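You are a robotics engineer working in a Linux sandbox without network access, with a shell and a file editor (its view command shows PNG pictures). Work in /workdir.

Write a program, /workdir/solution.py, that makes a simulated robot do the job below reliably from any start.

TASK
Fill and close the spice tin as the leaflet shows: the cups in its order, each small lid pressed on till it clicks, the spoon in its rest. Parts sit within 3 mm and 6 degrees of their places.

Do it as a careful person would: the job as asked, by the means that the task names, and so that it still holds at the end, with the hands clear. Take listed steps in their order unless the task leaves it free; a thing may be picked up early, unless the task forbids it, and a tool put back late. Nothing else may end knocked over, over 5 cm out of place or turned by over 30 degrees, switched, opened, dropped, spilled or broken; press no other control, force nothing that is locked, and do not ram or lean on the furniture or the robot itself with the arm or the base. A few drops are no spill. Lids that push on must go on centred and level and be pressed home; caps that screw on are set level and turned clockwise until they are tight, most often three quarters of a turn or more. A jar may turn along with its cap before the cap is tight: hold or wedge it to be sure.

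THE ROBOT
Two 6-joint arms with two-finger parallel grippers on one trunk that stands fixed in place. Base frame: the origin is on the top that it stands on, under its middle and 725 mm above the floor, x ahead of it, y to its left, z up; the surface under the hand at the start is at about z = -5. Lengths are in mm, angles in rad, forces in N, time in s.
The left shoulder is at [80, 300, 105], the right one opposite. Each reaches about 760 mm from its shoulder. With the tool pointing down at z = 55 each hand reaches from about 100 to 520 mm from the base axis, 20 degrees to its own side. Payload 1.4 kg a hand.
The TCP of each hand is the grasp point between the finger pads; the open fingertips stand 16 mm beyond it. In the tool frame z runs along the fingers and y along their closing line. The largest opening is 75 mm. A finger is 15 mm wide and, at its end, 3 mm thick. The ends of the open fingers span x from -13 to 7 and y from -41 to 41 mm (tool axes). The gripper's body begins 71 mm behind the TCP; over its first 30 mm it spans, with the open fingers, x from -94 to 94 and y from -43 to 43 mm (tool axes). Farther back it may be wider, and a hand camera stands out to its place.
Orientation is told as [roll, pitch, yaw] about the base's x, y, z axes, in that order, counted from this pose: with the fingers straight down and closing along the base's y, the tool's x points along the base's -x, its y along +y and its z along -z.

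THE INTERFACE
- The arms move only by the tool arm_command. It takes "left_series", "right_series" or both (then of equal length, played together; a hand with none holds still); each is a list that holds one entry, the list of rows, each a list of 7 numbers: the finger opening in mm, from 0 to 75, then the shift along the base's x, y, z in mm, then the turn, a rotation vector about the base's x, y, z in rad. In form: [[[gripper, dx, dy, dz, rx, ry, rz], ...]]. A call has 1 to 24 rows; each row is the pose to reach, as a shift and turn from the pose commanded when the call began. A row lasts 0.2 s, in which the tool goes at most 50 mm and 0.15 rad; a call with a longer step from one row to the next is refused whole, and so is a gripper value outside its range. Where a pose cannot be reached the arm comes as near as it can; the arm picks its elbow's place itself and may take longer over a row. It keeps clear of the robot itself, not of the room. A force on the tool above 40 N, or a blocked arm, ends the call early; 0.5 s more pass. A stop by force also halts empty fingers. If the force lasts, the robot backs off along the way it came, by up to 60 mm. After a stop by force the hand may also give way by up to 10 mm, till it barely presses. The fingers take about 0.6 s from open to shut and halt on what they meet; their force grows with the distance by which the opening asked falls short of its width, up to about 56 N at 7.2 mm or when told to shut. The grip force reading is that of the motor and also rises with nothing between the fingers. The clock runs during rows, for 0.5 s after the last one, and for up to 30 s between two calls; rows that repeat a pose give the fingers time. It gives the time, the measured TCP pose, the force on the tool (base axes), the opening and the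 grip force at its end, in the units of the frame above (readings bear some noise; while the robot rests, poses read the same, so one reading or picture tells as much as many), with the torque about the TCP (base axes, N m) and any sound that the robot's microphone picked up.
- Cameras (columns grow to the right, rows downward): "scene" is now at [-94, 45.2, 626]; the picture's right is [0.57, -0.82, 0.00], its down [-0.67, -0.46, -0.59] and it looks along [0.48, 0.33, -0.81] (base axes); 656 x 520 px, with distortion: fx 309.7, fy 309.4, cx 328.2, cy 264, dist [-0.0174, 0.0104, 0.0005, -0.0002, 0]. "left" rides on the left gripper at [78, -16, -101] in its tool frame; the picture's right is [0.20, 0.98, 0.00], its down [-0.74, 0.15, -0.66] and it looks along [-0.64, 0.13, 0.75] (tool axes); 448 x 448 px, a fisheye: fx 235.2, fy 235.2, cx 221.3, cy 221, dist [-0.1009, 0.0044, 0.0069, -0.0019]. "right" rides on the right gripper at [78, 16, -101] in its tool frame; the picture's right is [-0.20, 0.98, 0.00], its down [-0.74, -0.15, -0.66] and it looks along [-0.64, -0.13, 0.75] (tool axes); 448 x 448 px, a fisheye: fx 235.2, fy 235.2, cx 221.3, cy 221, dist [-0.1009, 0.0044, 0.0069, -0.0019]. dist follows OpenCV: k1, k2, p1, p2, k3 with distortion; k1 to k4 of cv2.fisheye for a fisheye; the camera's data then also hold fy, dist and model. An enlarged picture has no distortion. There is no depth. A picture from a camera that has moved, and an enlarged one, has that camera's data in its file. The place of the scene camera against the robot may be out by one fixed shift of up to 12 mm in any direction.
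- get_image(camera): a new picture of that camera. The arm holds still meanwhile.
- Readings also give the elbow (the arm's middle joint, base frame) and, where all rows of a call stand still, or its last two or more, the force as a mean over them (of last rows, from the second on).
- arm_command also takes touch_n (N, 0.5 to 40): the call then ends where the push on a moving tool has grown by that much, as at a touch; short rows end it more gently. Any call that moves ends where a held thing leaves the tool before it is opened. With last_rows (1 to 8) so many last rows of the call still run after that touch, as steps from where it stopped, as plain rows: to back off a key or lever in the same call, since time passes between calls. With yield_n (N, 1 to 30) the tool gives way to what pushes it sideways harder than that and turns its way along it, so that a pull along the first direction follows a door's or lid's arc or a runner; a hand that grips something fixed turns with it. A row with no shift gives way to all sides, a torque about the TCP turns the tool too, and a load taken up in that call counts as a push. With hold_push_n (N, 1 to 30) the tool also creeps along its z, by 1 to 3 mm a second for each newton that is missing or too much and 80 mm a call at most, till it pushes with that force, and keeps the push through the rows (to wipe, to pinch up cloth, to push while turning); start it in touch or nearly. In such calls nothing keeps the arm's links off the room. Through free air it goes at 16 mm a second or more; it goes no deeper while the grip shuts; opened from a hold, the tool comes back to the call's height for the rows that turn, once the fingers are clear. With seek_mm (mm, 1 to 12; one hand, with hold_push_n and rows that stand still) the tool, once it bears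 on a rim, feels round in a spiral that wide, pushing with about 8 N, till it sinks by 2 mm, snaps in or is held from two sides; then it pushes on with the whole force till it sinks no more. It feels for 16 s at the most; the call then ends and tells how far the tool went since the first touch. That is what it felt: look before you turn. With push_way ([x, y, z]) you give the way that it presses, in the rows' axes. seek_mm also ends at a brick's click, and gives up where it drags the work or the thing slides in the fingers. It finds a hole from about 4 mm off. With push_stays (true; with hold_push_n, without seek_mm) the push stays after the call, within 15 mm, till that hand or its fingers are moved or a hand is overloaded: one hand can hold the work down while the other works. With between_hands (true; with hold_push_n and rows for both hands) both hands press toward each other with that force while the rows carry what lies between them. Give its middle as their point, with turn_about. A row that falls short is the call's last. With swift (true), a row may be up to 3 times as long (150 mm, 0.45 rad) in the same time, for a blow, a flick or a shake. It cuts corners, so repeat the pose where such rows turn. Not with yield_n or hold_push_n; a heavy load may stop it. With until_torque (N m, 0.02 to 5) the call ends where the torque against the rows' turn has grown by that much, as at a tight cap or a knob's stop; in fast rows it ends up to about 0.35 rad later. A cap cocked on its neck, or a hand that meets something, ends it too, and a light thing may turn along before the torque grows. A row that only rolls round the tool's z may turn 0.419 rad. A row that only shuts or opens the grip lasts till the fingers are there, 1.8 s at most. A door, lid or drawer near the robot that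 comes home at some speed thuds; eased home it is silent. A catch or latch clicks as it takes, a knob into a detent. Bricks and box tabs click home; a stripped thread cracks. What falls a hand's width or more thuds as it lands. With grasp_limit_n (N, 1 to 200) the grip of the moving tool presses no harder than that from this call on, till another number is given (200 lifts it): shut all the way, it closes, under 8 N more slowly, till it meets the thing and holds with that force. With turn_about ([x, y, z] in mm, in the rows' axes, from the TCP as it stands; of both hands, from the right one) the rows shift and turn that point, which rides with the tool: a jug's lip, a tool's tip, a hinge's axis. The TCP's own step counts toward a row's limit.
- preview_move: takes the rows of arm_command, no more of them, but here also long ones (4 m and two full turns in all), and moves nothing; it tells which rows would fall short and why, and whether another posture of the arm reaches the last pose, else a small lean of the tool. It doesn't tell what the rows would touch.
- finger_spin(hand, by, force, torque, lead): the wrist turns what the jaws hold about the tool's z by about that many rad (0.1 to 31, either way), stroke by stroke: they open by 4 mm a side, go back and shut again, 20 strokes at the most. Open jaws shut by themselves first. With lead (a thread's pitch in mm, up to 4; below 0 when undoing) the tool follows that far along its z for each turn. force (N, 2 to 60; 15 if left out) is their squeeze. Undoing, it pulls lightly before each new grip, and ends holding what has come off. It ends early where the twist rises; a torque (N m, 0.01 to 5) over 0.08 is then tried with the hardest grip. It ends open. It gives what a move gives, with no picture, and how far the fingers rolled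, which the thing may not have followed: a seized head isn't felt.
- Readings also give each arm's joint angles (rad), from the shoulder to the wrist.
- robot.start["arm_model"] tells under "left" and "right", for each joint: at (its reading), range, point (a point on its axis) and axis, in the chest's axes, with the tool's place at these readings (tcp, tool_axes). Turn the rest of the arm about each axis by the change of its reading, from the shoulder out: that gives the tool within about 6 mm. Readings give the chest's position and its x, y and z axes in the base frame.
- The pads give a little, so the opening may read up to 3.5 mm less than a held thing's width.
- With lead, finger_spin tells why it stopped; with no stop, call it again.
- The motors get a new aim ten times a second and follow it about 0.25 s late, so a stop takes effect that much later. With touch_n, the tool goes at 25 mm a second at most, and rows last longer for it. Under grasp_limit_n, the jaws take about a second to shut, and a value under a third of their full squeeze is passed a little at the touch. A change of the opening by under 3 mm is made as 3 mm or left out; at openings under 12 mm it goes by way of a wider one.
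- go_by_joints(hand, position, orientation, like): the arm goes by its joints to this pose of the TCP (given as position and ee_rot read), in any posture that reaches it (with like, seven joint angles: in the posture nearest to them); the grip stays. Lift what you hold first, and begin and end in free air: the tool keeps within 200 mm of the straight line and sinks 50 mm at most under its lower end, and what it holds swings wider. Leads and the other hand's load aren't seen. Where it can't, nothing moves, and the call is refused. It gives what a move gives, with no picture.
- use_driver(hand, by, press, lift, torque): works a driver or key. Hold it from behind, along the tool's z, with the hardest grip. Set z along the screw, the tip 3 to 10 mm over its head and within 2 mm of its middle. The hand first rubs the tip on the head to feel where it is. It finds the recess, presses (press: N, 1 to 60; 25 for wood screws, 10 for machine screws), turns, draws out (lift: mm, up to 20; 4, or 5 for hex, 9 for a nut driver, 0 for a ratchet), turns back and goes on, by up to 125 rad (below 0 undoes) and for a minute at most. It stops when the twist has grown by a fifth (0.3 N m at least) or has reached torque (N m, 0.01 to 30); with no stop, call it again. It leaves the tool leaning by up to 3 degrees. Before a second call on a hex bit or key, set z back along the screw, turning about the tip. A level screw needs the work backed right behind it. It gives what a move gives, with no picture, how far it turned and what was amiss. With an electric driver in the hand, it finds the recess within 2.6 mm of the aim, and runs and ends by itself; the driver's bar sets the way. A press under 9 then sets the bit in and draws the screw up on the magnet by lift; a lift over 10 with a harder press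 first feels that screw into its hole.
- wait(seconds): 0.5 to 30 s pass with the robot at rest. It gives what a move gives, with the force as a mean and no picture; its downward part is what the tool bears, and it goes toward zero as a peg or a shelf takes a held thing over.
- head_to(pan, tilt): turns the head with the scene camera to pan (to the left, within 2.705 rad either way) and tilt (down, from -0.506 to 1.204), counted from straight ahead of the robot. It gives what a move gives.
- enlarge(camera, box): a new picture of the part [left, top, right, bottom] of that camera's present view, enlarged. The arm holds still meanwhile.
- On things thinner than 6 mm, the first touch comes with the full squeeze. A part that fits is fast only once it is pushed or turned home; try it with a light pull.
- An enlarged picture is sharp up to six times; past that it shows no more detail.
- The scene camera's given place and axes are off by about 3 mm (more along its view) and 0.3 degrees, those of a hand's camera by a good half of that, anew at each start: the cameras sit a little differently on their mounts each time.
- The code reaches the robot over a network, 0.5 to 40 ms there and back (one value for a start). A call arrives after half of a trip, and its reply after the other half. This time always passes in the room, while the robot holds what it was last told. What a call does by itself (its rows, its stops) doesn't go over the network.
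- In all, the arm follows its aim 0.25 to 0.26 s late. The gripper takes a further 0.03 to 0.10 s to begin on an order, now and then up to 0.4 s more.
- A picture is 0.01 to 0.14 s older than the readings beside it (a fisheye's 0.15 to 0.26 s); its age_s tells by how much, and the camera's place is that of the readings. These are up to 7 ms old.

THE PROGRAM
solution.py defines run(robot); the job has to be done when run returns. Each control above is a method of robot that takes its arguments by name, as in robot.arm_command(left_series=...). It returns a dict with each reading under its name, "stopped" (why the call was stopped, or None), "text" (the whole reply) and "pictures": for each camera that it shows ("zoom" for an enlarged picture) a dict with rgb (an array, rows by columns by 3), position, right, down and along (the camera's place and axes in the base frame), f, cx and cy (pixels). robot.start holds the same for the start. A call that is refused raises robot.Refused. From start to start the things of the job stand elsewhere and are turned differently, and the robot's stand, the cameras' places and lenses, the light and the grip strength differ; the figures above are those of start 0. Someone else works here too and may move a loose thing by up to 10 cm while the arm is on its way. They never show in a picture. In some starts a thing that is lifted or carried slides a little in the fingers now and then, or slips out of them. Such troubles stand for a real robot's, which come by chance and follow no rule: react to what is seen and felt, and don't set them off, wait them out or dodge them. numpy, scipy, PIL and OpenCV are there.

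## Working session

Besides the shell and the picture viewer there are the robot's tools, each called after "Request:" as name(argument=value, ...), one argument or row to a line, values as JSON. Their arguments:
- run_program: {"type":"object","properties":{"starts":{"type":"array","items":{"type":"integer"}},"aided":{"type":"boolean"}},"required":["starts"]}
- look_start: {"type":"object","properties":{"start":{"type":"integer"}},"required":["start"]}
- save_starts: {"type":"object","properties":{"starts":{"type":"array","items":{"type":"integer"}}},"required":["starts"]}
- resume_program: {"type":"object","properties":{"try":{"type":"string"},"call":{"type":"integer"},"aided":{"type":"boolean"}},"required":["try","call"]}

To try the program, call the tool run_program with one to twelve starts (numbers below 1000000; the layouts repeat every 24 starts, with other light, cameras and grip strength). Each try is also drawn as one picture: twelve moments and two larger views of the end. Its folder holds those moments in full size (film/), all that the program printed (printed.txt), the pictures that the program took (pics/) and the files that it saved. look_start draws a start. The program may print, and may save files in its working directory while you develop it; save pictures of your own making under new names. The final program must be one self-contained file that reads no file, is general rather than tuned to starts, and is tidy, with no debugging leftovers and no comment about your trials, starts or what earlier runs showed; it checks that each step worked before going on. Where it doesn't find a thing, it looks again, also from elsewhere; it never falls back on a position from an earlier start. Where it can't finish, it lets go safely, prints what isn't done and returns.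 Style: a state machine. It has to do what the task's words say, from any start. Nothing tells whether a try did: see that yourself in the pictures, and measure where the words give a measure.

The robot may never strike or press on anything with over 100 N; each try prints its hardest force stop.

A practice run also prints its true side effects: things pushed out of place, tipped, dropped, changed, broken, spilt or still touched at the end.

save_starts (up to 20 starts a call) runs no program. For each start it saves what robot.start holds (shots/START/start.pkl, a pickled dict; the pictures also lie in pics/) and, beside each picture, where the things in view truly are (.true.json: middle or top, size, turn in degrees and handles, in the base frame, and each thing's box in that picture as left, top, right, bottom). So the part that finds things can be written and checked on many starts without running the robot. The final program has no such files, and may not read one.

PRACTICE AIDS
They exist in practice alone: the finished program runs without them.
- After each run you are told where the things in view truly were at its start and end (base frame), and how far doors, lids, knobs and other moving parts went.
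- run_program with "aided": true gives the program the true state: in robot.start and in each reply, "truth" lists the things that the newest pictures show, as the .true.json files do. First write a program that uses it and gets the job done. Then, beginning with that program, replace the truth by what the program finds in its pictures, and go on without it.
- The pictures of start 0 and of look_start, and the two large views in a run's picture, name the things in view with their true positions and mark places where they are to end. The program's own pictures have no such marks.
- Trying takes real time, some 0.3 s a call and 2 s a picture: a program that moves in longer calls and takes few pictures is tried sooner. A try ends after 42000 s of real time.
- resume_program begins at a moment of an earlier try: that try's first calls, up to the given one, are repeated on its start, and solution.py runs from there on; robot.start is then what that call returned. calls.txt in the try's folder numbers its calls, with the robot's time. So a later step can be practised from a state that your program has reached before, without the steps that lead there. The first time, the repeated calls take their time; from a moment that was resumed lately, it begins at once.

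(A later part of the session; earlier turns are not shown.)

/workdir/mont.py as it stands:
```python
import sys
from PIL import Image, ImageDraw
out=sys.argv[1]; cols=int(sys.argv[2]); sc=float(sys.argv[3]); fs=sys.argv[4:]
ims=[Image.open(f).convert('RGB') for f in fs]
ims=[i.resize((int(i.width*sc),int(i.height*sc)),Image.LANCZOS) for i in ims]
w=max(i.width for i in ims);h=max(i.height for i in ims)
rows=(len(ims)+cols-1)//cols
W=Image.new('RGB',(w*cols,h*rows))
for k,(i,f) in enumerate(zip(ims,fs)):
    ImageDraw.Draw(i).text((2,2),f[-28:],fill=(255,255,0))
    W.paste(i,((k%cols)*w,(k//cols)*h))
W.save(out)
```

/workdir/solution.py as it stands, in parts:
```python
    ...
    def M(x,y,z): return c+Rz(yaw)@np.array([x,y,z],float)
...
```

Request:
run_program(
  starts=[8,1,0],
  aided=true,
)

```text
start 8: the program ran to its end; ended at 50 s after 66 calls; force stops 0; side effects: none; picture: runs/005_start8/film.png
truly, at the start (base frame, mm): round spice tin middle [286.0, 302.0, 33.0], turned -102.0 degrees; salt cup middle [261.0, 636.0, 18.0], turned -102.0 degrees; turmeric cup middle [244.0, 554.0, 18.0], turned -102.0 degrees; chilli cup middle [279.0, 718.0, 18.0], turned -102.0 degrees; mustard cup middle [227.0, 471.0, 18.0], turned -102.0 degrees; fennel cup middle [345.0, 618.0, 18.0], turned -102.0 degrees; cumin cup middle [311.0, 454.0, 18.0], turned -102.0 degrees; rock salt cup middle [328.0, 536.0, 18.0], turned -102.0 degrees; big tin lid middle [329.0, -13.0, 17.0], turned -102.0 degrees; spice spoon middle [379.0, 697.0, 6.0], turned -12.0 degrees; small cup lid middle [160.0, 176.0, 11.0], turned -102.0 degrees; small cup lid middle [229.0, 161.0, 11.0], turned -102.0 degrees; small cup lid middle [143.0, 93.0,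 11.0], turned -102.0 degrees; small cup lid middle [211.0, 79.0, 11.0], turned -102.0 degrees; small cup lid middle [125.0, 11.0, 11.0], turned -102.0 degrees; small cup lid middle [194.0, -3.0, 11.0], turned -102.0 degrees
truly, at the end (base frame, mm): round spice tin middle [286.0, 302.0, 33.0], turned -102.0 degrees; salt cup middle [261.0, 636.0, 18.0], turned -102.0 degrees; turmeric cup middle [244.0, 554.0, 18.0], turned -102.0 degrees; chilli cup middle [279.0, 718.0, 18.0], turned -102.0 degrees; mustard cup middle [227.0, 471.0, 18.0], turned -102.0 degrees; fennel cup middle [345.0, 618.0, 18.0], turned -102.0 degrees; cumin cup middle [311.0, 454.0, 18.0], turned -102.0 degrees; rock salt cup middle [328.0, 536.0, 18.0], turned -102.0 degrees; big tin lid middle [329.0, -13.0, 17.0], turned -102.0 degrees; spice spoon middle [379.0, 697.0, 6.0], turned -12.0 degrees; small cup lid middle [160.0, 176.0, 11.0], turned -102.0 degrees; small cup lid middle [229.0, 161.0, 11.0], turned -102.0 degrees; small cup lid middle [143.0, 93.0, 11.0], turned -102.0 degrees; small cup lid middle [211.0, 79.0, 11.0], turned -102.0 degrees; small cup lid middle [125.0, 11.0, 11.0], turned -102.0 degrees; small cup lid middle [194.0, -3.0, 11.0], turned -102.0 degrees
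 0.1  
14 12.9 [286. 302. 111.] err [ 0.7 -0.3 -0.3] [ 0.001 -0.004 -0.002] F [0.9, -1.0, 0.8] g 75.0 0.1  
16 15.2 [286. 302. 111.] err [-0.3  0.9  0. ] [ 0.001  0.004 -0.004] F [-1.3, -0.7, -0.1] g 75.0 0.1  
18 16.4 [334.9 291.6 111. ] err [ 0.7 -0.4 -0.5] [-0.002  0.    -0.004] F [-1.7, 0.5, -0.7] g 75.0 0.1  
20 17.5 [286. 302. 111.] err [ 0.7 -0.2  0. ] [-0.001  0.004  0.003] F [1.7, -1.6, 1.5] g 75.0 0.0  
22 18.7 [227.3 314.5 111. ] err [ 1.2 -0.1  0. ] [0.    0.    0.003] F [1.6, -0.1, 0.6] g 75.0 0.0  
24 19.8 [286. 302. 111.] err [-1.4  1.4 -0.1] [-0.001  0.003 -0.004] F [-1.4, 1.1, -0.1] g 75.0 0.1  
26 20.9 [294.3 341.1 111. ] err [-1.8  0.1  0. ] [0.001 0.003 0.003] F [-1.4, 0.3, 0.6] g 75.0 0.1  
28 22.1 [286. 302. 111.] err [0.1 0.6 0.1] [-0.001  0.004 -0.004] F [1.1, -0.3, 1.3] g 75.0 0.0  
30 23.2 [277.7 262.9 111. ] err [ 0.4  1.3 -1. ] [-0.002  0.005 -0.004] F [0.8, 0.3, 0.1] g 75.0 0.0  
32 24.4 [286. 302. 111.] err [ 0.2  0.7 -0.9] [-0.001  0.004  0.003] F [-2.3, -0.2, 0.5] g 75.0 0.0  
34 26.3 [252.7 145.5 131. ] err [-0.8 -0.6 -0.7] [-0.006  0.003 -0.002] F [-1.4, 1.7, -1.5] g 75.0 0.0  
36 27.9 [208.8  83.3  81. ] err [-1.5 -0.5 -0.6] [-0.006  0.006 -0.002] F [-0.4, 1.5, 0.3] g 75.0 0.0  
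38 29.6 [168.5 -10.4  91. ] err [-0.8  0.4  0.1] [-0.002  0.002  0.004] F [-0.9, 4.4, -1.6] g 75.0 0.0  
40 31.2 [105.  -68.5  71. ] err [-1.1  0.1  1.2] [-0.005 -0.002  0.   ] F [-0.4, 3.9, -0.6] g 75.0 0.1  
42 33.3 [282.3  -3.9 121. ] err [-1.1  1.2  0.4] [-0.001 -0.004  0.002] F [-1.3, 3.2, -0.8] g 75.0 0.1  
44 35.2 [252.7 145.5 161. ] err [0.1 0.9 0.3] [ 0.002 -0.007  0.002] F [2.4, -0.3, 0.3] g 75.0 0.0  
46 38.2 [319.3 458.5 161. ] err [-0.6 -0.3 -0.9] [ 0.003 -0.005  0.002] F [-4.1, -2.3, -2.1] g 75.0 0.1  
48 39.7 [304.5 533.2  91. ] err [ 0.  -0.4  1.1] [-0.001  0.002 -0.003] F [-2.7, -2.2, -1.0] g 75.0 0.0  
50 41.3 [325.3 631.   91. ] err [ 1.1 -0.2 -2.1] [ 0.008 -0.002 -0.004] F [-2.4, -1.8, -0.1] g 75.0 0.1  
52 42.0 [290.9 709.9  81. ] err [ 35.5 -79.1   7.8] [ 0.008 -0.002 -0.004] F [-1.5, -2.0, -1.1] g 75.0 0.1  
54 42.7 [388.7 689.1  91. ] err [-56.3 -60.5  -2.5] [ 0.008 -0.008  0.647] F [-2.2, -1.4, -1.2] g 75.0 0.1  
56 45.3 [248.1 412.3 201. ] err [-31.3 -11.  -22.2] [ 0.002 -0.016  0.692] F [1.3, 0.6, -0.8] g 75.0 0.0  
57 48.2 [ 60. 640. 200.] err [  2.7 -53.7 -24.1] [0.019 0.001 0.369] F [-0.2, -2.6, -1.9] g 75.0 0.0  
58 50.1 [-120.  560.  200.] err [  3.1 -52.4 -25.9] [0.019 0.01  0.371] F [2.0, -1.5, -1.7] g 75.0 0.0

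start 1: the program ran to its end; ended at 51 s after 66 calls; force stops 0; side effects: none; picture: runs/005_start1/film.png
truly, at the start (base frame, mm): round spice tin middle [316.0, 338.0, 39.0], turned -102.0 degrees; salt cup middle [294.0, 672.0, 24.0], turned -102.0 degrees; turmeric cup middle [276.0, 590.0, 24.0], turned -102.0 degrees; chilli cup middle [311.0, 754.0, 24.0], turned -102.0 degrees; mustard cup middle [258.0, 508.0, 24.0], turned -102.0 degrees; fennel cup middle [378.0, 654.0, 24.0], turned -102.0 degrees; cumin cup middle [342.0, 489.0, 24.0], turned -102.0 degrees; rock salt cup middle [360.0, 571.0, 24.0], turned -102.0 degrees; big tin lid middle [357.0, 22.0, 23.0], turned -102.0 degrees; spice spoon middle [412.0, 732.0, 12.0], turned -12.0 degrees; small cup lid middle [189.0, 212.0, 17.0], turned -102.0 degrees; small cup lid middle [258.0, 198.0, 17.0], turned -102.0 degrees; small cup lid middle [172.0, 130.0, 17.0], turned -102.0 degrees; small cup lid middle [240.0, 115.0, 17.0], turned -102.0 degrees; small cup lid middle [154.0, 48.0, 17.0], turned -102.0 degrees; small cup lid middle [222.0, 33.0, 17.0], turned -102.0 degrees
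truly, at the end (base frame, mm): round spice tin middle [316.0, 338.0, 39.0], turned -102.0 degrees; salt cup middle [294.0, 672.0, 24.0], turned -102.0 degrees; turmeric cup middle [276.0, 590.0, 24.0], turned -102.0 degrees; chilli cup middle [311.0, 754.0, 24.0], turned -102.0 degrees; mustard cup middle [258.0, 508.0, 24.0], turned -102.0 degrees; fennel cup middle [378.0, 654.0, 24.0], turned -102.0 degrees; cumin cup middle [342.0, 489.0, 24.0], turned -102.0 degrees; rock salt cup middle [360.0, 571.0, 24.0], turned -102.0 degrees; big tin lid middle [357.0, 22.0, 23.0], turned -102.0 degrees; spice spoon middle [412.0, 732.0, 12.0], turned -12.0 degrees; small cup lid middle [189.0, 212.0, 17.0], turned -102.0 degrees; small cup lid middle [258.0, 198.0, 17.0], turned -102.0 degrees; small cup lid middle [172.0, 130.0, 17.0], turned -102.0 degrees; small cup lid middle [240.0, 115.0, 17.0], turned -102.0 degrees; small cup lid middle [154.0, 48.0, 17.0], turned -102.0 degrees; small cup lid middle [222.0, 33.0, 17.0], turned -102.0 degrees
3.7 [316. 338. 117.] err [0.7 0.9 0.2] [-0.001  0.002  0.006] F [1.3, 0.1, 0.4] g 75.1 0.0  
16 16.0 [316. 338. 117.] err [ 0.3 -0.2  0.1] [ 0.     0.    -0.007] F [-1.6, -0.2, -1.0] g 75.1 0.0  
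18 17.1 [364.9 327.6 117. ] err [-0.5 -1.   0.7] [-0.    -0.002  0.   ] F [-2.3, 0.4, -0.4] g 75.1 0.0  
20 18.2 [316. 338. 117.] err [-1.4 -1.3  0.8] [-0.002  0.002  0.003] F [2.7, -1.1, 0.8] g 75.1 0.2  
22 19.4 [257.3 350.5 117. ] err [-1.5 -0.7 -0.2] [ 0.002 -0.002  0.005] F [1.5, -0.4, -0.1] g 75.1 0.0  
24 20.5 [316. 338. 117.] err [-0.4  1.1  0.9] [ 0.     0.    -0.001] F [-1.8, -0.3, -0.9] g 75.1 0.1  
26 21.6 [324.3 377.1 117. ] err [-0.6  0.3 -0.4] [ 0.002 -0.     0.005] F [-3.0, -1.0, -0.4] g 75.1 0.1  
28 22.8 [316. 338. 117.] err [-1.7  2.3 -0.6] [-0.001  0.004 -0.002] F [2.3, 0.2, 0.5] g 75.1 0.0  
30 23.9 [307.7 298.9 117. ] err [0.3 1.6 1. ] [-0.002  0.    -0.002] F [1.6, 0.0, -0.3] g 75.1 0.1  
32 25.0 [316. 338. 117.] err [-1.9  0.4  1. ] [-0.    -0.002  0.004] F [1.2, -0.3, 0.1] g 75.1 0.0  
34 27.0 [282.7 181.5 137. ] err [ 1.6 -2.9 -0.3] [-0.009 -0.    -0.002] F [-1.2, 1.0, -0.8] g 75.1 0.1  
36 28.5 [238.8 119.3  87. ] err [-0.4  1.9  0.3] [-0.006  0.003 -0.002] F [0.1, 0.4, 0.5] g 75.1 0.1  
38 30.2 [198.5  25.6  97. ] err [-2.   1.4 -1.6] [-0.006 -0.001  0.006] F [-0.2, 2.0, -0.8] g 75.1 0.0  
40 31.8 [135.  -32.5  77. ] err [ 0.8  1.7 -0.6] [-0.003  0.002  0.003] F [-0.6, 1.5, -0.3] g 75.1 0.0  
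42 33.9 [312.3  32.1 127. ] err [-2.3 -1.2  2.8] [-0.004 -0.006 -0.001] F [1.0, 0.2, 1.3] g 75.1 0.0  
44 35.8 [282.7 181.5 167. ] err [ 0.7  0.8 -1.2] [ 0.002 -0.004  0.   ] F [0.4, -1.1, 1.0] g 75.1 0.1  
46 38.4 [349.3 494.5 167. ] err [ -7.8 -39.5  -0.8] [ 0.006 -0.007 -0.06 ] F [-3.1, -0.5, -1.5] g 75.1 0.1  
48 39.9 [334.5 569.2  97. ] err [ -9.5 -36.9  -1.6] [ 0.005 -0.006 -0.064] F [2.3, 1.8, 0.6] g 75.1 0.0  
50 41.2 [355.3 667.   97. ] err [-12.9 -54.4  -2.4] [ 0.01  -0.004 -0.161] F [-4.4, -3.5, -1.6] g 75.1 0.1  
52 42.0 [320.9 745.9  87. ] err [  12.8 -117.8    3.9] [ 0.011 -0.005 -0.155] F [-2.0, -3.4, -0.6] g 75.1 0.0  
54 42.7 [418.7 725.1  97. ] err [-79.  -99.6  -5.9] [ 0.012 -0.013  0.494] F [-5.6, -5.7, -1.8] g 75.1 0.1  
56 45.2 [278.1 448.3 207. ] err [-55.  -56.6 -27.1] [ 0.009 -0.024  0.539] F [2.3, 0.6, 1.9] g 75.1 0.0  
57 48.6 [ 60. 640. 200.] err [-54.8 -54.8 -27.2] [0.024 0.009 0.533] F [1.1, -3.6, -1.4] g 75.1 0.0  
58 50.6 [-120.  560.  200.] err [-54.7 -55.1 -28.8] [0.018 0.025 0.539] F [-1.0, 0.6, 0.4] g 75.1 0.0

start 0: the program ran to its end; ended at 49 s after 66 calls; force stops 0; side effects: none; picture: runs/005_start0/film.png
truly, at the start (base frame, mm): round spice tin middle [268.0, 364.0, 36.0], turned -91.0 degrees; salt cup middle [182.0, 687.0, 21.0], turned -91.0 degrees; turmeric cup middle [180.0, 603.0, 21.0], turned -91.0 degrees; chilli cup middle [184.0, 771.0, 21.0], turned -91.0 degrees; mustard cup middle [178.0, 519.0, 21.0], turned -91.0 degrees; fennel cup middle [268.0, 685.0, 21.0], turned -91.0 degrees; cumin cup middle [264.0, 517.0, 21.0], turned -91.0 degrees; rock salt cup middle [266.0, 601.0, 21.0], turned -91.0 degrees; big tin lid middle [368.0, 62.0, 21.0], turned -91.0 degrees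; spice spoon middle [287.0, 769.0, 10.0], turned -1.0 degrees; small cup lid middle [167.0, 216.0, 15.0], turned -91.0 degrees; small cup lid middle [237.0, 215.0, 15.0], turned -91.0 degrees; small cup lid middle [165.0, 132.0, 15.0], turned -91.0 degrees; small cup lid middle [235.0, 131.0, 15.0], turned -91.0 degrees; small cup lid middle [164.0, 48.0, 15.0], turned -91.0 degrees; small cup lid middle [234.0, 47.0, 15.0], turned -91.0 degrees
truly, at the end (base frame, mm): round spice tin middle [268.0, 364.0, 36.0], turned -91.0 degrees; salt cup middle [182.0, 687.0, 21.0], turned -91.0 degrees; turmeric cup middle [180.0, 603.0, 21.0], turned -91.0 degrees; mustard cup middle [178.0, 519.0, 21.0], turned -91.0 degrees; fennel cup middle [268.0, 685.0, 21.0], turned -91.0 degrees; cumin cup middle [264.0, 517.0, 21.0], turned -91.0 degrees; rock salt cup middle [266.0, 601.0, 21.0], turned -91.0 degrees; big tin lid middle [368.0, 62.0, 21.0], turned -91.0 degrees; spice spoon middle [287.0, 769.0, 10.0], turned -1.0 degrees; small cup lid middle [167.0, 216.0, 15.0], turned -91.0 degrees; small cup lid middle [237.0, 215.0, 15.0], turned -91.0 degrees; small cup lid middle [165.0, 132.0, 15.0], turned -91.0 degrees; small cup lid middle [235.0, 131.0, 15.0], turned -91.0 degrees; small cup lid middle [164.0, 48.0, 15.0], turned -91.0 degrees; small cup lid middle [234.0, 47.0, 15.0], turned -91.0 degrees; small cup lid middle [162.0, -36.0, 15.0], turned -91.0 degrees
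75.1 0.0  
14 12.2 [268. 364. 114.] err [ 0.9 -0.5  0.1] [-0.001  0.002  0.   ] F [1.1, -0.6, 1.3] g 75.1 0.1  
16 14.5 [268. 364. 114.] err [-0.1 -0.8 -0.6] [ 0.     0.001 -0.004] F [-1.9, 0.0, -0.7] g 75.1 0.0  
18 15.6 [318.  363.1 114. ] err [ 1.  -0.4 -1.1] [ 0.002 -0.005 -0.002] F [-1.6, 0.4, -1.0] g 75.1 0.0  
20 16.7 [268. 364. 114.] err [-0.3 -1.2 -0.2] [0.    0.005 0.002] F [1.9, 0.3, 0.6] g 75.1 0.1  
22 17.9 [208. 365. 114.] err [ 1.  -0.4  1. ] [0.002 0.002 0.001] F [1.3, 0.7, -0.1] g 75.1 0.0  
24 19.0 [268. 364. 114.] err [-0.7 -1.3  0.2] [ 0.001 -0.002 -0.002] F [-1.0, 0.5, -0.9] g 75.1 0.1  
26 20.1 [268.7 404.  114. ] err [-0.1 -0.6  1. ] [ 0.004 -0.002  0.003] F [-1.3, -0.4, -1.2] g 75.1 0.1  
28 21.2 [268. 364. 114.] err [ 0.3 -0.4  0.6] [ 0.     0.    -0.002] F [2.5, 0.3, 0.2] g 75.1 0.0  
30 22.3 [267.3 324.  114. ] err [ 0.8 -0.6  0.4] [-0.002  0.    -0.002] F [1.7, -0.1, 0.3] g 75.1 0.0  
32 23.5 [268. 364. 114.] err [-0.7 -0.1  0.3] [0.    0.002 0.001] F [-0.9, 0.3, -1.0] g 75.1 0.1  
34 25.4 [265.2 204.  134. ] err [ 0.1 -0.7 -1.5] [-0.007  0.    -0.002] F [-2.3, 0.4, -1.1] g 75.1 0.1  
36 26.9 [234.  134.6  84. ] err [-1.2 -1.1  0.4] [-0.005  0.005 -0.002] F [-0.8, -1.0, 0.8] g 75.1 0.1  
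38 28.6 [212.2  34.9  94. ] err [-1.  -0.1  1.1] [-0.005 -0.     0.003] F [-1.4, 2.0, -0.8] g 75.1 0.0  
40 30.1 [161.  -34.2  74. ] err [-0.5 -0.8  1.4] [-0.003  0.001  0.003] F [-1.2, 1.8, -0.3] g 75.1 0.0  
42 32.3 [322.8  63.  124. ] err [1.  0.2 1.5] [-0.002 -0.003  0.   ] F [-1.9, 1.5, -0.6] g 75.1 0.1  
44 34.2 [265.2 204.  164. ] err [ 2.6 -1.9 -1.5] [ 0.002 -0.004  0.001] F [2.3, -1.4, 0.7] g 75.1 0.1  
46 37.1 [270.8 524.  164. ] err [-2.2  0.2 -0.8] [ 0.007 -0.004 -0.001] F [-1.7, -1.7, -1.3] g 75.1 0.0  
48 38.7 [242.  594.5  94. ] err [-0.3 -0.4  0.4] [ 0.003 -0.001 -0.003] F [-1.2, -1.8, -1.9] g 75.1 0.1  
50 40.0 [243.8 694.5  94. ] err [  2.9 -10.2  -0.2] [ 0.041 -0.018 -0.085] F [-3.6, -7.3, -2.7] g 75.1 0.1  
52 40.8 [195.  765.3  84. ] err [ 47.9 -70.3   7.4] [ 0.056 -0.023 -0.083] F [-1.5, -4.4, -1.5] g 75.1 0.0  
54 41.6 [295.  763.6  94. ] err [-43.2 -67.9  -3.1] [ 0.053 -0.048  0.558] F [2.2, 5.2, 1.0] g 75.1 0.0  
56 44.1 [209.8 465.  204. ] err [-34.6 -26.9 -25.4] [ 0.004 -0.014  0.614] F [0.9, 0.9, 1.2] g 75.1 0.0  
57 47.2 [ 60. 640. 200.] err [-22.7 -42.1 -25.4] [0.026 0.004 0.484] F [0.5, -2.9, -1.7] g 75.1 0.1  
58 49.1 [-120.  560.  200.] err [-23.5 -41.7 -24.8] [0.017 0.017 0.492] F [3.0, -2.7, -2.5] g 75.1 0.0
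```

```bash
cd /workdir; ls runs
```

```text
002_start8
003_start8
004_start8
005_start0
005_start1
005_start8
```

```bash
cd /workdir; python3 -c "
import pickle
for s,ns in ((8,[52,54,56,57]),(1,[46,50,52]),(0,[50,52])):
    L=pickle.load(open(f'runs/005_start{s}/log.pkl','rb'))
    for n in ns:
        print(s,n,[l for l in L[n][2]['text'].split('\n') if not l.startswith(('right','chest','head','left_ft','left_mom','left_op','left_gr','time','left_ee','left joints'))])
"; cd runs/005_start8/pics; python3 ../../../mont.py /workdir/pics/a.png 3 1 059_scene.png 066_zoom.png 061_zoom.png 062_zoom.png 051_zoom.png 041_zoom.png
```

```text
8 52 ['left_position: [326.4, 630.8, 88.8]', 'left_joint angles: [-0.883, 0.859, 0.0, 0.744, 1.531, 1.573, -0.096]', 'left_elbow: [200.0, 470.1, 277.1]', 'left hand out of reach, approached as far as the arm can: row 1 (row 1: joint 4 at its end (1 is at the shoulder); short by 28.0 mm and 0.0 rad)']
8 54 ['left_position: [332.4, 628.6, 88.5]', 'left_joint angles: [-0.866, 0.867, 0.0, 0.73, 1.534, 1.573, -0.126]', 'left_elbow: [204.1, 467.9, 275.8]', 'left hand out of reach, approached as far as the arm can: row 1 (row 1: joint 4 at its end (1 is at the shoulder); short by 8.0 mm and 0.052 rad)']
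8 56 ['left_position: [216.8, 401.3, 178.8]', 'left_joint angles: [-0.557, -0.152, 0.0, 1.747, 1.529, 1.569, -0.073]', 'left_elbow: [43.1, 290.0, 366.0]', 'left hand out of reach, approached as far as the arm can: row 10 (row 10: joint 4 at its end (1 is at the shoulder); short by 29.0 mm and 0.017 rad)']
8 57 ['left_position: [62.7, 586.3, 175.9]', 'left_joint angles: [-1.609, 0.218, 0.0, 1.377, 1.529, 1.574, 0.33]', 'left_elbow: [57.0, 377.0, 363.1]', 'left hand out of reach, approached as far as the arm can: row 12 (row 12: joint 4 at its end (1 is at the shoulder); short by 11.0 mm and 0.07 rad)']
1 46 ['left_position: [341.5, 455.0, 166.2]', 'left_joint angles: [-0.415, 0.33, 0.0, 1.274, 1.531, 1.573, -0.686]', 'left_elbow: [156.1, 343.0, 354.9]', 'left hand out of reach, approached as far as the arm can: row 10 (row 10: joint 4 at its end (1 is at the shoulder); short by 10.0 mm and 0.017 rad)']
1 50 ['left_position: [342.4, 612.6, 94.6]', 'left_joint angles: [-0.815, 0.831, 0.0, 0.77, 1.529, 1.574, -0.185]', 'left_elbow: [207.2, 457.0, 283.0]', 'left hand out of reach, approached as far as the arm can: row 4 (row 4: joint 4 at its end (1 is at the shoulder); short by 21.0 mm and 0.087 rad)']
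1 52 ['left_position: [333.7, 628.1, 90.9]', 'left_joint angles: [-0.852, 0.867, 0.0, 0.721, 1.541, 1.574, -0.216]', 'left_elbow: [205.9, 466.1, 275.9]', 'left hand out of reach, approached as far as the arm can: row 1 (row 1: joint 4 at its end (1 is at the shoulder); short by 10.0 mm and 0.0 rad)']
0 50 ['left_position: [246.7, 684.3, 93.8]', 'left_joint angles: [-1.098, 0.817, 0.0, 0.794, 1.485, 1.573, -0.201]', 'left_elbow: [156.9, 489.1, 286.1]', 'left hand out of reach, approached as far as the arm can: row 4 (row 4: joint 4 at its end (1 is at the shoulder); short by 18.0 mm and 0.087 rad)']
0 52 ['left_position: [242.9, 695.0, 91.4]', 'left_joint angles: [-1.115, 0.843, 0.0, 0.754, 1.484, 1.573, -0.215]', 'left_elbow: [156.2, 494.8, 280.9]', 'left hand out of reach, approached as far as the arm can: row 1 (row 1: joint 4 at its end (1 is at the shoulder); short by 20.0 mm and 0.0 rad)']Traceback (most recent call last):
  File "/workdir/runs/005_start8/pics/../../../mont.py", line 4, in <module>
    ims=[Image.open(f).convert('RGB') for f in fs]
         ~~~~~~~~~~^^^
    fp = builtins.open(filename, "rb")
FileNotFoundError: [Errno 2] No such file or directory: '059_scene.png'
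```

View /workdir/pics/a.png

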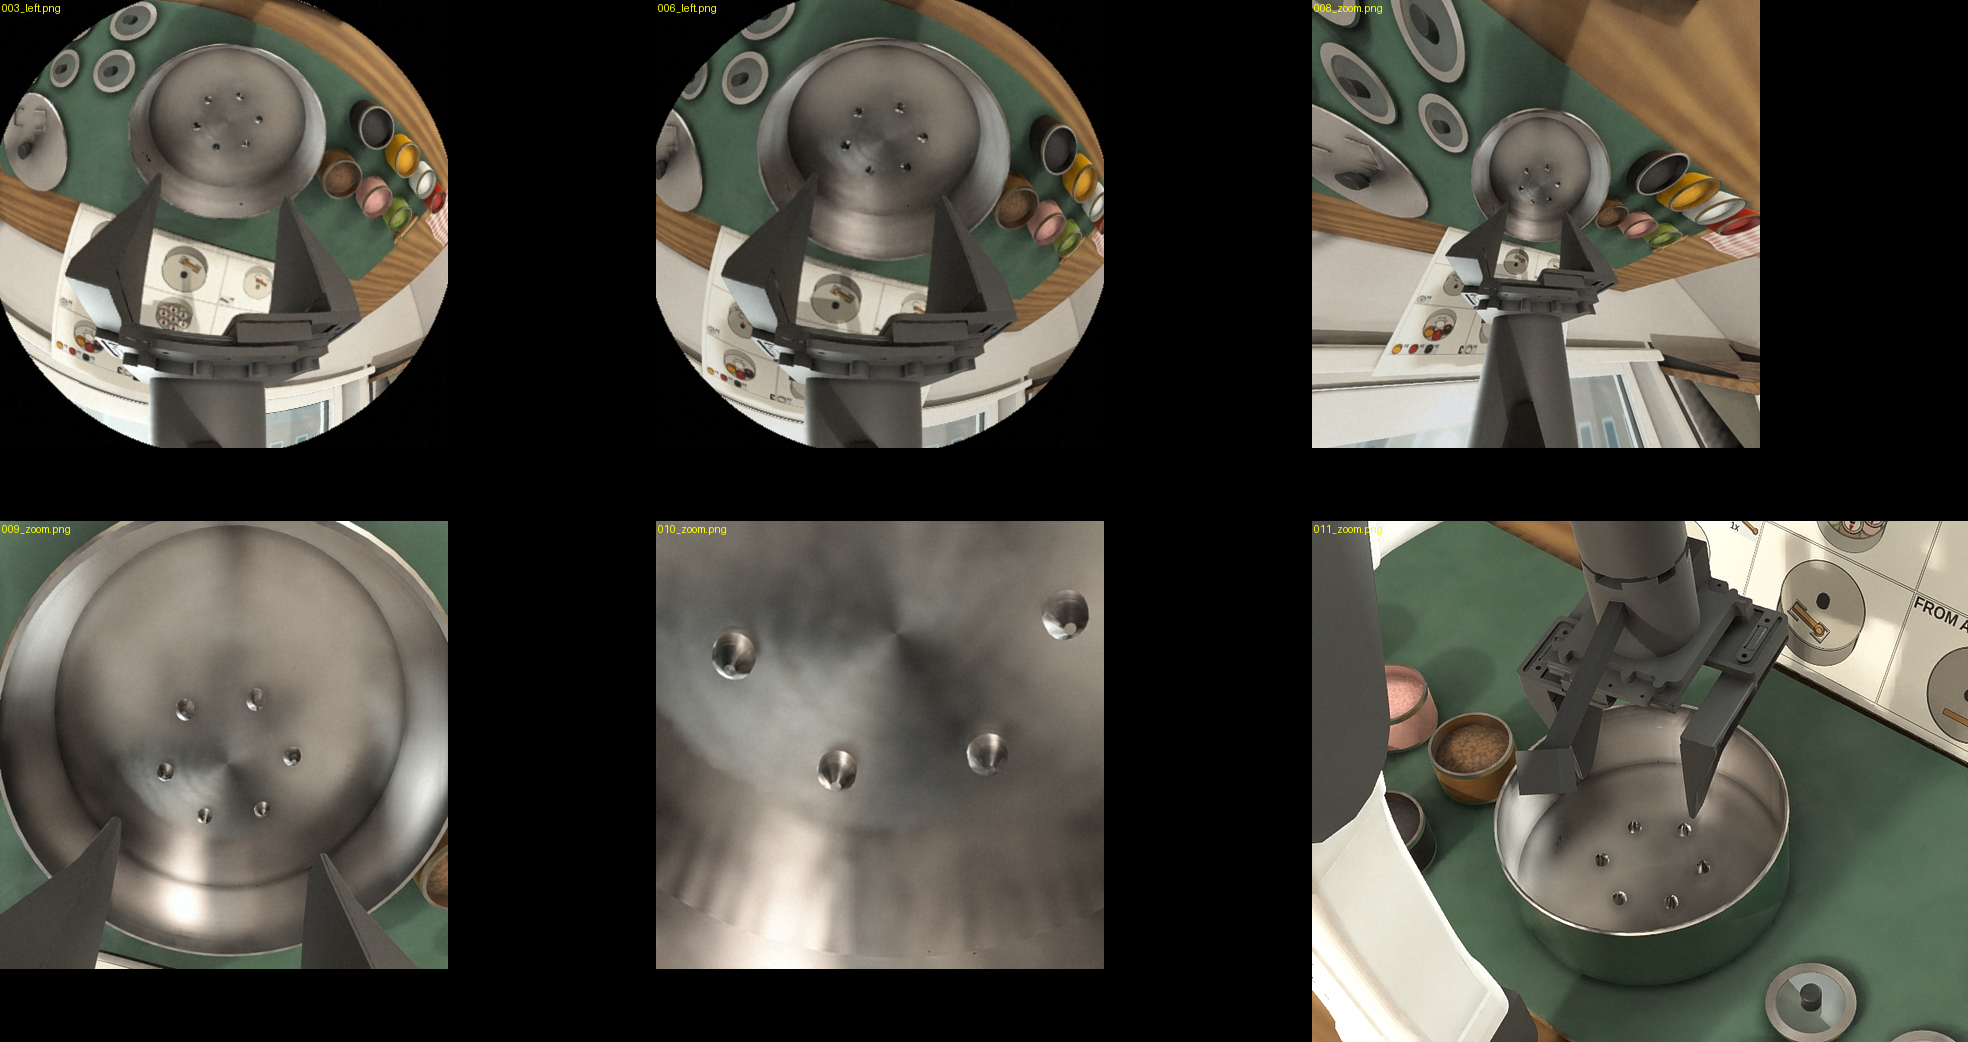

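```bash
cd /workdir/runs/005_start8/pics; ls *.png | tr '\n' ' '; python3 ../../../mont.py /workdir/pics/a.png 3 1 $(ls *.png | tail -8 | sed -n '1p;3p;4p;8p') $(ls *zoom.png | sed -n '25p;20p')
```

```text
000_left.png 000_right.png 000_scene.png 003_zoom.png 005_zoom.png 008_zoom.png 010_zoom.png 012_zoom.png 014_zoom.png 017_zoom.png 019_zoom.png 021_zoom.png 023_zoom.png 026_zoom.png 028_zoom.png 030_zoom.png 032_zoom.png 034_zoom.png 037_zoom.png 039_zoom.png 041_zoom.png 044_zoom.png 046_zoom.png 048_zoom.png 051_zoom.png 053_zoom.png 055_zoom.png 058_zoom.png 060_zoom.png 062_zoom.png 067_scene.png 068_zoom.png 069_zoom.png 070_zoom.png 071_zoom.png 072_zoom.png 073_zoom.png 074_zoom.png 
```

View /workdir/pics/a.png

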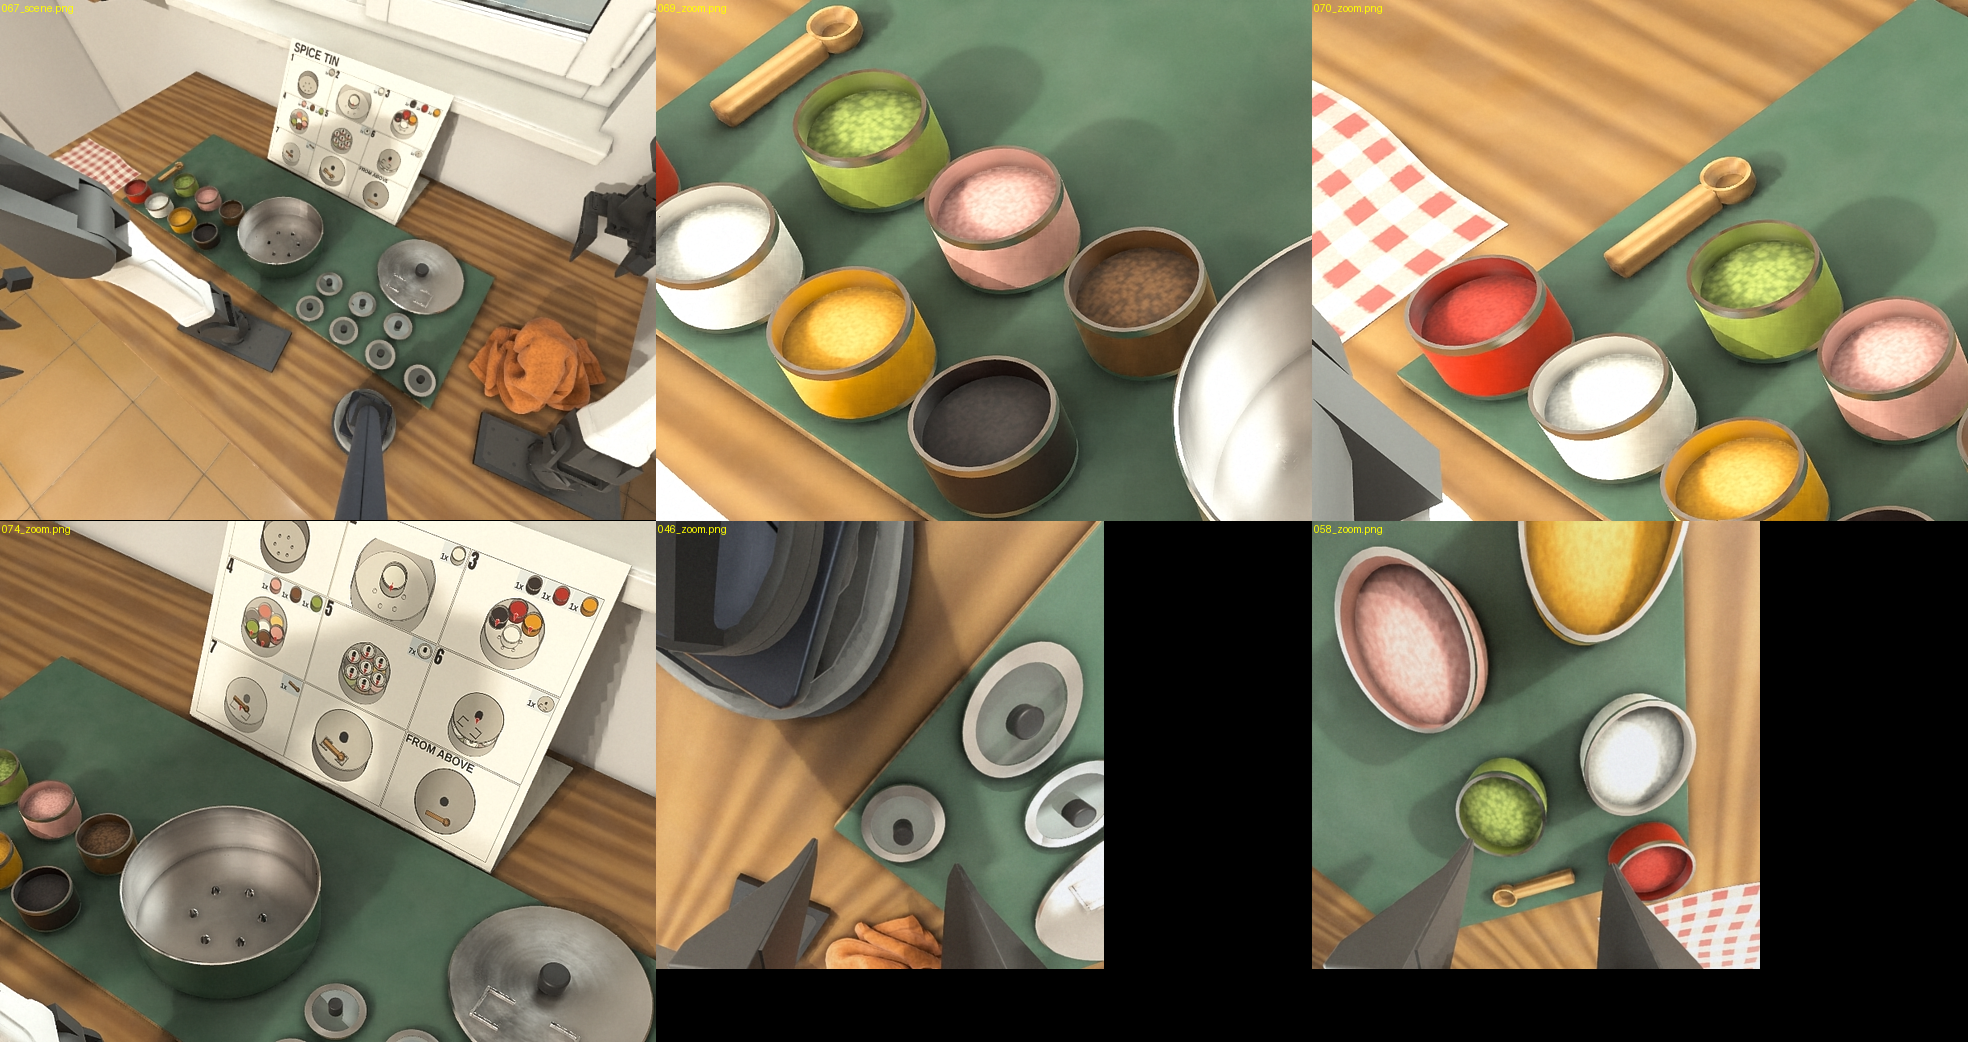

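```bash
cd /workdir; cat > dev/geo.py <<'E'
import numpy as np, pickle, glob, json, cv2, os
from scipy.spatial.transform import Rotation as Rot
DOWN=np.diag([-1.,1,-1])
def rx(a): c,s=np.cos(a),np.sin(a); return np.array([[1,0,0],[0,c,-s],[0,s,c]])
def ry(a): c,s=np.cos(a),np.sin(a); return np.array([[c,0,s],[0,1,0],[-s,0,c]])
def rz(a): c,s=np.cos(a),np.sin(a); return np.array([[c,-s,0],[s,c,0],[0,0,1]])
BASE=np.array([60,300,105.]); 
def fk(q):
    A=rz(-q[0]); th=q[1]+q[2]+q[3]-np.pi
    p=np.array([20,0,0.])+ry(q[1])@[0,0,264]+ry(q[1]+q[2]-np.pi/2)@[245,0,60]+ry(th)@[0,0,-74.04]
    R=A@ry(th)@rx(q[4]-np.pi/2)@rz(q[5])
    return BASE+A@p+R@[-44,0,-166.3],R
def ik(p,R):
    w=p-R@[-44,0,-166.3]-BASE; ph=np.arctan2(w[1],w[0]); A=rz(ph)
    th,b,c=Rot.from_matrix(A.T@R).as_euler('YXZ')
    v=A.T@w-[20,0,0]-ry(th)@[0,0,-74.04]; d=np.hypot(v[0],v[2]); L=np.hypot(245,60)
    q2=np.arctan2(v[0],v[2])-np.arccos((264**2+d*d-L*L)/(2*264*d))
    e=v-ry(q2)@[0,0,264]; q23=np.arctan2(e[0],e[2])+np.arctan2(60,245)
    return np.array([-ph,q2,q23-q2,th+np.pi-q23,b+np.pi/2,c])
def load(run):
    L=pickle.load(open(run+'/log.pkl','rb'))
    fs=[f for f in sorted(glob.glob(run+'/pics/*.png'),key=lambda f:int(os.path.basename(f).split('_')[0])) if '/000_' not in f]
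    out=[];k=0;last=L[0][2]
    for n,(name,kw,r) in enumerate(L):
        if 'left_position' in r: last=r
        if n and r['pictures']:
            p=dict(list(r['pictures'].values())[0]); p.update(file=fs[k],n=n,cam=kw['camera'],kind=name,read=last,truth=r.get('truth')); k+=1
            p['R']=Rot.from_matrix(np.column_stack([p['right'],p['down'],p['along']])).as_matrix(); out.append(p)
    return L,out
def img(p): return cv2.imread(p['file'])[:,:,::-1]
E
cat > dev/t1.py <<'E'
from geo import *
np.set_printoptions(precision=4,suppress=True,linewidth=200)
for s in (8,1,0):
    L,P=load(f'/workdir/runs/005_start{s}')
    E=[];M=[]
    for p in P:
        if p['cam']!='left': continue
        r=p['read']; q=np.delete(r['left_joint angles'],2); R=Rot.from_euler('xyz',r['left_ee_rot']).as_matrix()
        E.append(ik(np.array(r['left_position']),R)-q)
        M.append([*(R.T@(p['position']-r['left_position'])),*Rot.from_matrix(R.T@p['R']).as_rotvec()])
    print(np.mean(E,0),np.std(E,0)); print(np.median(M,0),np.std(M[:24],0))
A={}
for s in [0,1,2,3,4,5,6,7,8,9,11]:
    T=json.load(open(f'/workdir/shots/{s}/pics/000_scene.true.json'))['things']
    d={t['name']:np.array(t['centre']) for t in T}
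    v=d['chilli cup']-d['big tin lid']; yaw=np.arctan2(v[1],v[0])-np.arctan2(706,-196)
    print(s,round(np.degrees(yaw),1),T[0]['yaw']+90,end=' | ')
    for t in T:
        m=rz(-yaw)@(np.array(t['centre'])-d['round spice tin'])
        A.setdefault((t['name'],*( np.round(m[:2]/42) if 'small' in t['name'] else ())),[]).append(m)
print()
for k,v in A.items(): print(k[0],len(v),np.mean(v,0).round(1),np.std(v,0).round(1))
E
cd dev; python3 t1.py
```

```text
[ 0.0001  0.0001 -0.0003  0.0002 -0.0001  0.    ] [0.0007 0.0008 0.0008 0.001  0.001  0.0009]
[-78.3929 -15.3181 100.8419   1.6348   2.0075   0.7494] [0.153  0.1609 0.1534 0.001  0.0006 0.0009]
[ 0.      0.0001 -0.0004  0.0004 -0.0001  0.0002] [0.0008 0.0009 0.0012 0.0011 0.0008 0.0009]
[-78.4297 -15.2729 100.8111   1.6356   2.0069   0.7521] [0.1423 0.1774 0.1622 0.0007 0.0008 0.0009]
[ 0.0001  0.0002 -0.0001  0.0002  0.      0.0001] [0.0005 0.0012 0.0013 0.001  0.0007 0.0009]
[-78.4331 -15.2731 100.7435   1.6353   2.006    0.7513] [0.1397 0.1666 0.128  0.0007 0.0006 0.0009]
0 -1.0 -1.0 | 1 -11.9 -12.0 | 2 -12.4 -13.0 | 3 -7.8 -8.0 | 4 -10.1 -10.0 | 5 -2.4 -3.0 | 6 -5.6 -6.0 | 7 -11.8 -12.0 | 8 -11.6 -12.0 | 9 -7.9 -8.0 | 11 -6.2 -7.0 | 
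round spice tin 11 [0. 0. 0.] [0. 0. 0.]
salt cup 11 [-91.2 321.6 -15. ] [0.4 0.5 0. ]
turmeric cup 11 [-91.8 237.6 -15. ] [0.4 0.5 0. ]
chilli cup 11 [-90.7 405.6 -15. ] [0.3 0.3 0. ]
mustard cup 11 [-92.1 153.5 -15. ] [0.3 0.4 0. ]
fennel cup 11 [ -5.2 321.2 -15. ] [0.4 0.4 0. ]
cumin cup 11 [ -6.1 153.2 -15. ] [0.4 0.3 0. ]
rock salt cup 11 [ -5.8 237.  -15. ] [0.3 0.4 0. ]
big tin lid 11 [ 105.3 -300.4  -15.6] [0.3 0.3 0.5]
spice spoon 11 [ 12.3 405.1 -26.6] [0.5 0.4 0.5]
small cup lid 11 [ -98.  -149.3  -21.6] [0.4 0.3 0.5]
small cup lid 11 [ -27.9 -149.7  -21.6] [0.4 0.4 0.5]
small cup lid 11 [ -98.4 -233.5  -21.6] [0.5 0.4 0.5]
small cup lid 11 [ -28.4 -233.9  -21.6] [0.4 0.3 0.5]
small cup lid 11 [ -98.9 -317.5  -21.6] [0.5 0.3 0.5]
small cup lid 11 [ -28.8 -317.8  -21.6] [0.3 0.4 0.5]
```

```bash
cd /workdir; cat >> dev/geo.py <<'E'
KIT={'tin':(0,0),'black':(-93,153),'yellow':(-93,237),'white':(-93,321),'red':(-93,405),'brown':(-7,153),'pink':(-7,237),'green':(-7,321),'big':(107,-300),
 'l0':(-97,-150),'l1':(-27,-150),'l2':(-97,-234),'l3':(-27,-234),'l4':(-97,-318),'l5':(-27,-318),'l6':(-97,-402)}
NM={'round spice tin':'tin','salt cup':'white','turmeric cup':'yellow','chilli cup':'red','mustard cup':'black','fennel cup':'green','cumin cup':'brown','rock salt cup':'pink','big tin lid':'big'}
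def kit(truth):
    A=np.array([KIT[NM[t['name']]] for t in truth if t['name'] in NM],float); B=np.array([t['centre'][:2] for t in truth if t['name'] in NM])
    a=(A-A.mean(0))@[1,1j]; b=(B-B.mean(0))@[1,1j]; yaw=np.angle((b*a.conj()).sum())
    c=np.array([*B.mean(0),0])-rz(yaw)@[*A.mean(0),0]; c[2]=truth[0]['foot_top_z'][0]
    return c,yaw,{k:c+rz(yaw)@[*v,0] for k,v in KIT.items()}
def proj(p,X,t=None,R=None):
    t=p['position'] if t is None else t; R=p['R'] if R is None else R
    v=(X-t)@R; z=np.maximum(v[...,2],1e-3)
    return np.stack([p['cx']+p['f']*v[...,0]/z,p['cy']+p['f']*v[...,1]/z],-1)
def circ(c,r,n=180):
    a=np.arange(n)*2*np.pi/n; return c+r*np.stack([np.cos(a),np.sin(a),0*a],-1)
RIM={'tin':(94,64),'big':(95,11),'cup':(29,34),'lid':(28.5,7)}
def kind(k): return k if k in('tin','big') else 'lid' if k[0]=='l' else 'cup'
def draw(im,uv,col=(255,0,255),s=1):
    for u in uv:
        if abs(u).max()<5000: cv2.circle(im,(int(round(((u[0]+.5)*s-.5)*16)),int(round(((u[1]+.5)*s-.5)*16))),8,col,-1,cv2.LINE_AA,4)
def sheet(ims,cols,f='/workdir/pics/a.png'):
    h=max(i.shape[0] for i in ims);w=max(i.shape[1] for i in ims);rows=-(-len(ims)//cols)
    W=np.zeros((h*rows,w*cols,3),np.uint8)
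    for k,i in enumerate(ims): W[k//cols*h:k//cols*h+i.shape[0],k%cols*w:k%cols*w+i.shape[1]]=i if i.ndim==3 else i[...,None]
    cv2.imwrite(f,W[:,:,::-1])
E
cat > dev/t2.py <<'E'
from geo import *
ims=[]
for s in (1,0):
    L,P=load(f'/workdir/runs/005_start{s}'); c,yaw,K=kit(L[0][2]['truth'])
    for p in (P[1],P[17],P[-7]):
        im=img(p).copy()
        for k,v in K.items():
            r,h=RIM[kind(k)]; draw(im,proj(p,circ(v+[0,0,h],r,90)))
        ims.append(im[:448,:520])
sheet(ims,3)
E
cd dev; python3 t2.py
```

```text
(no output)
```

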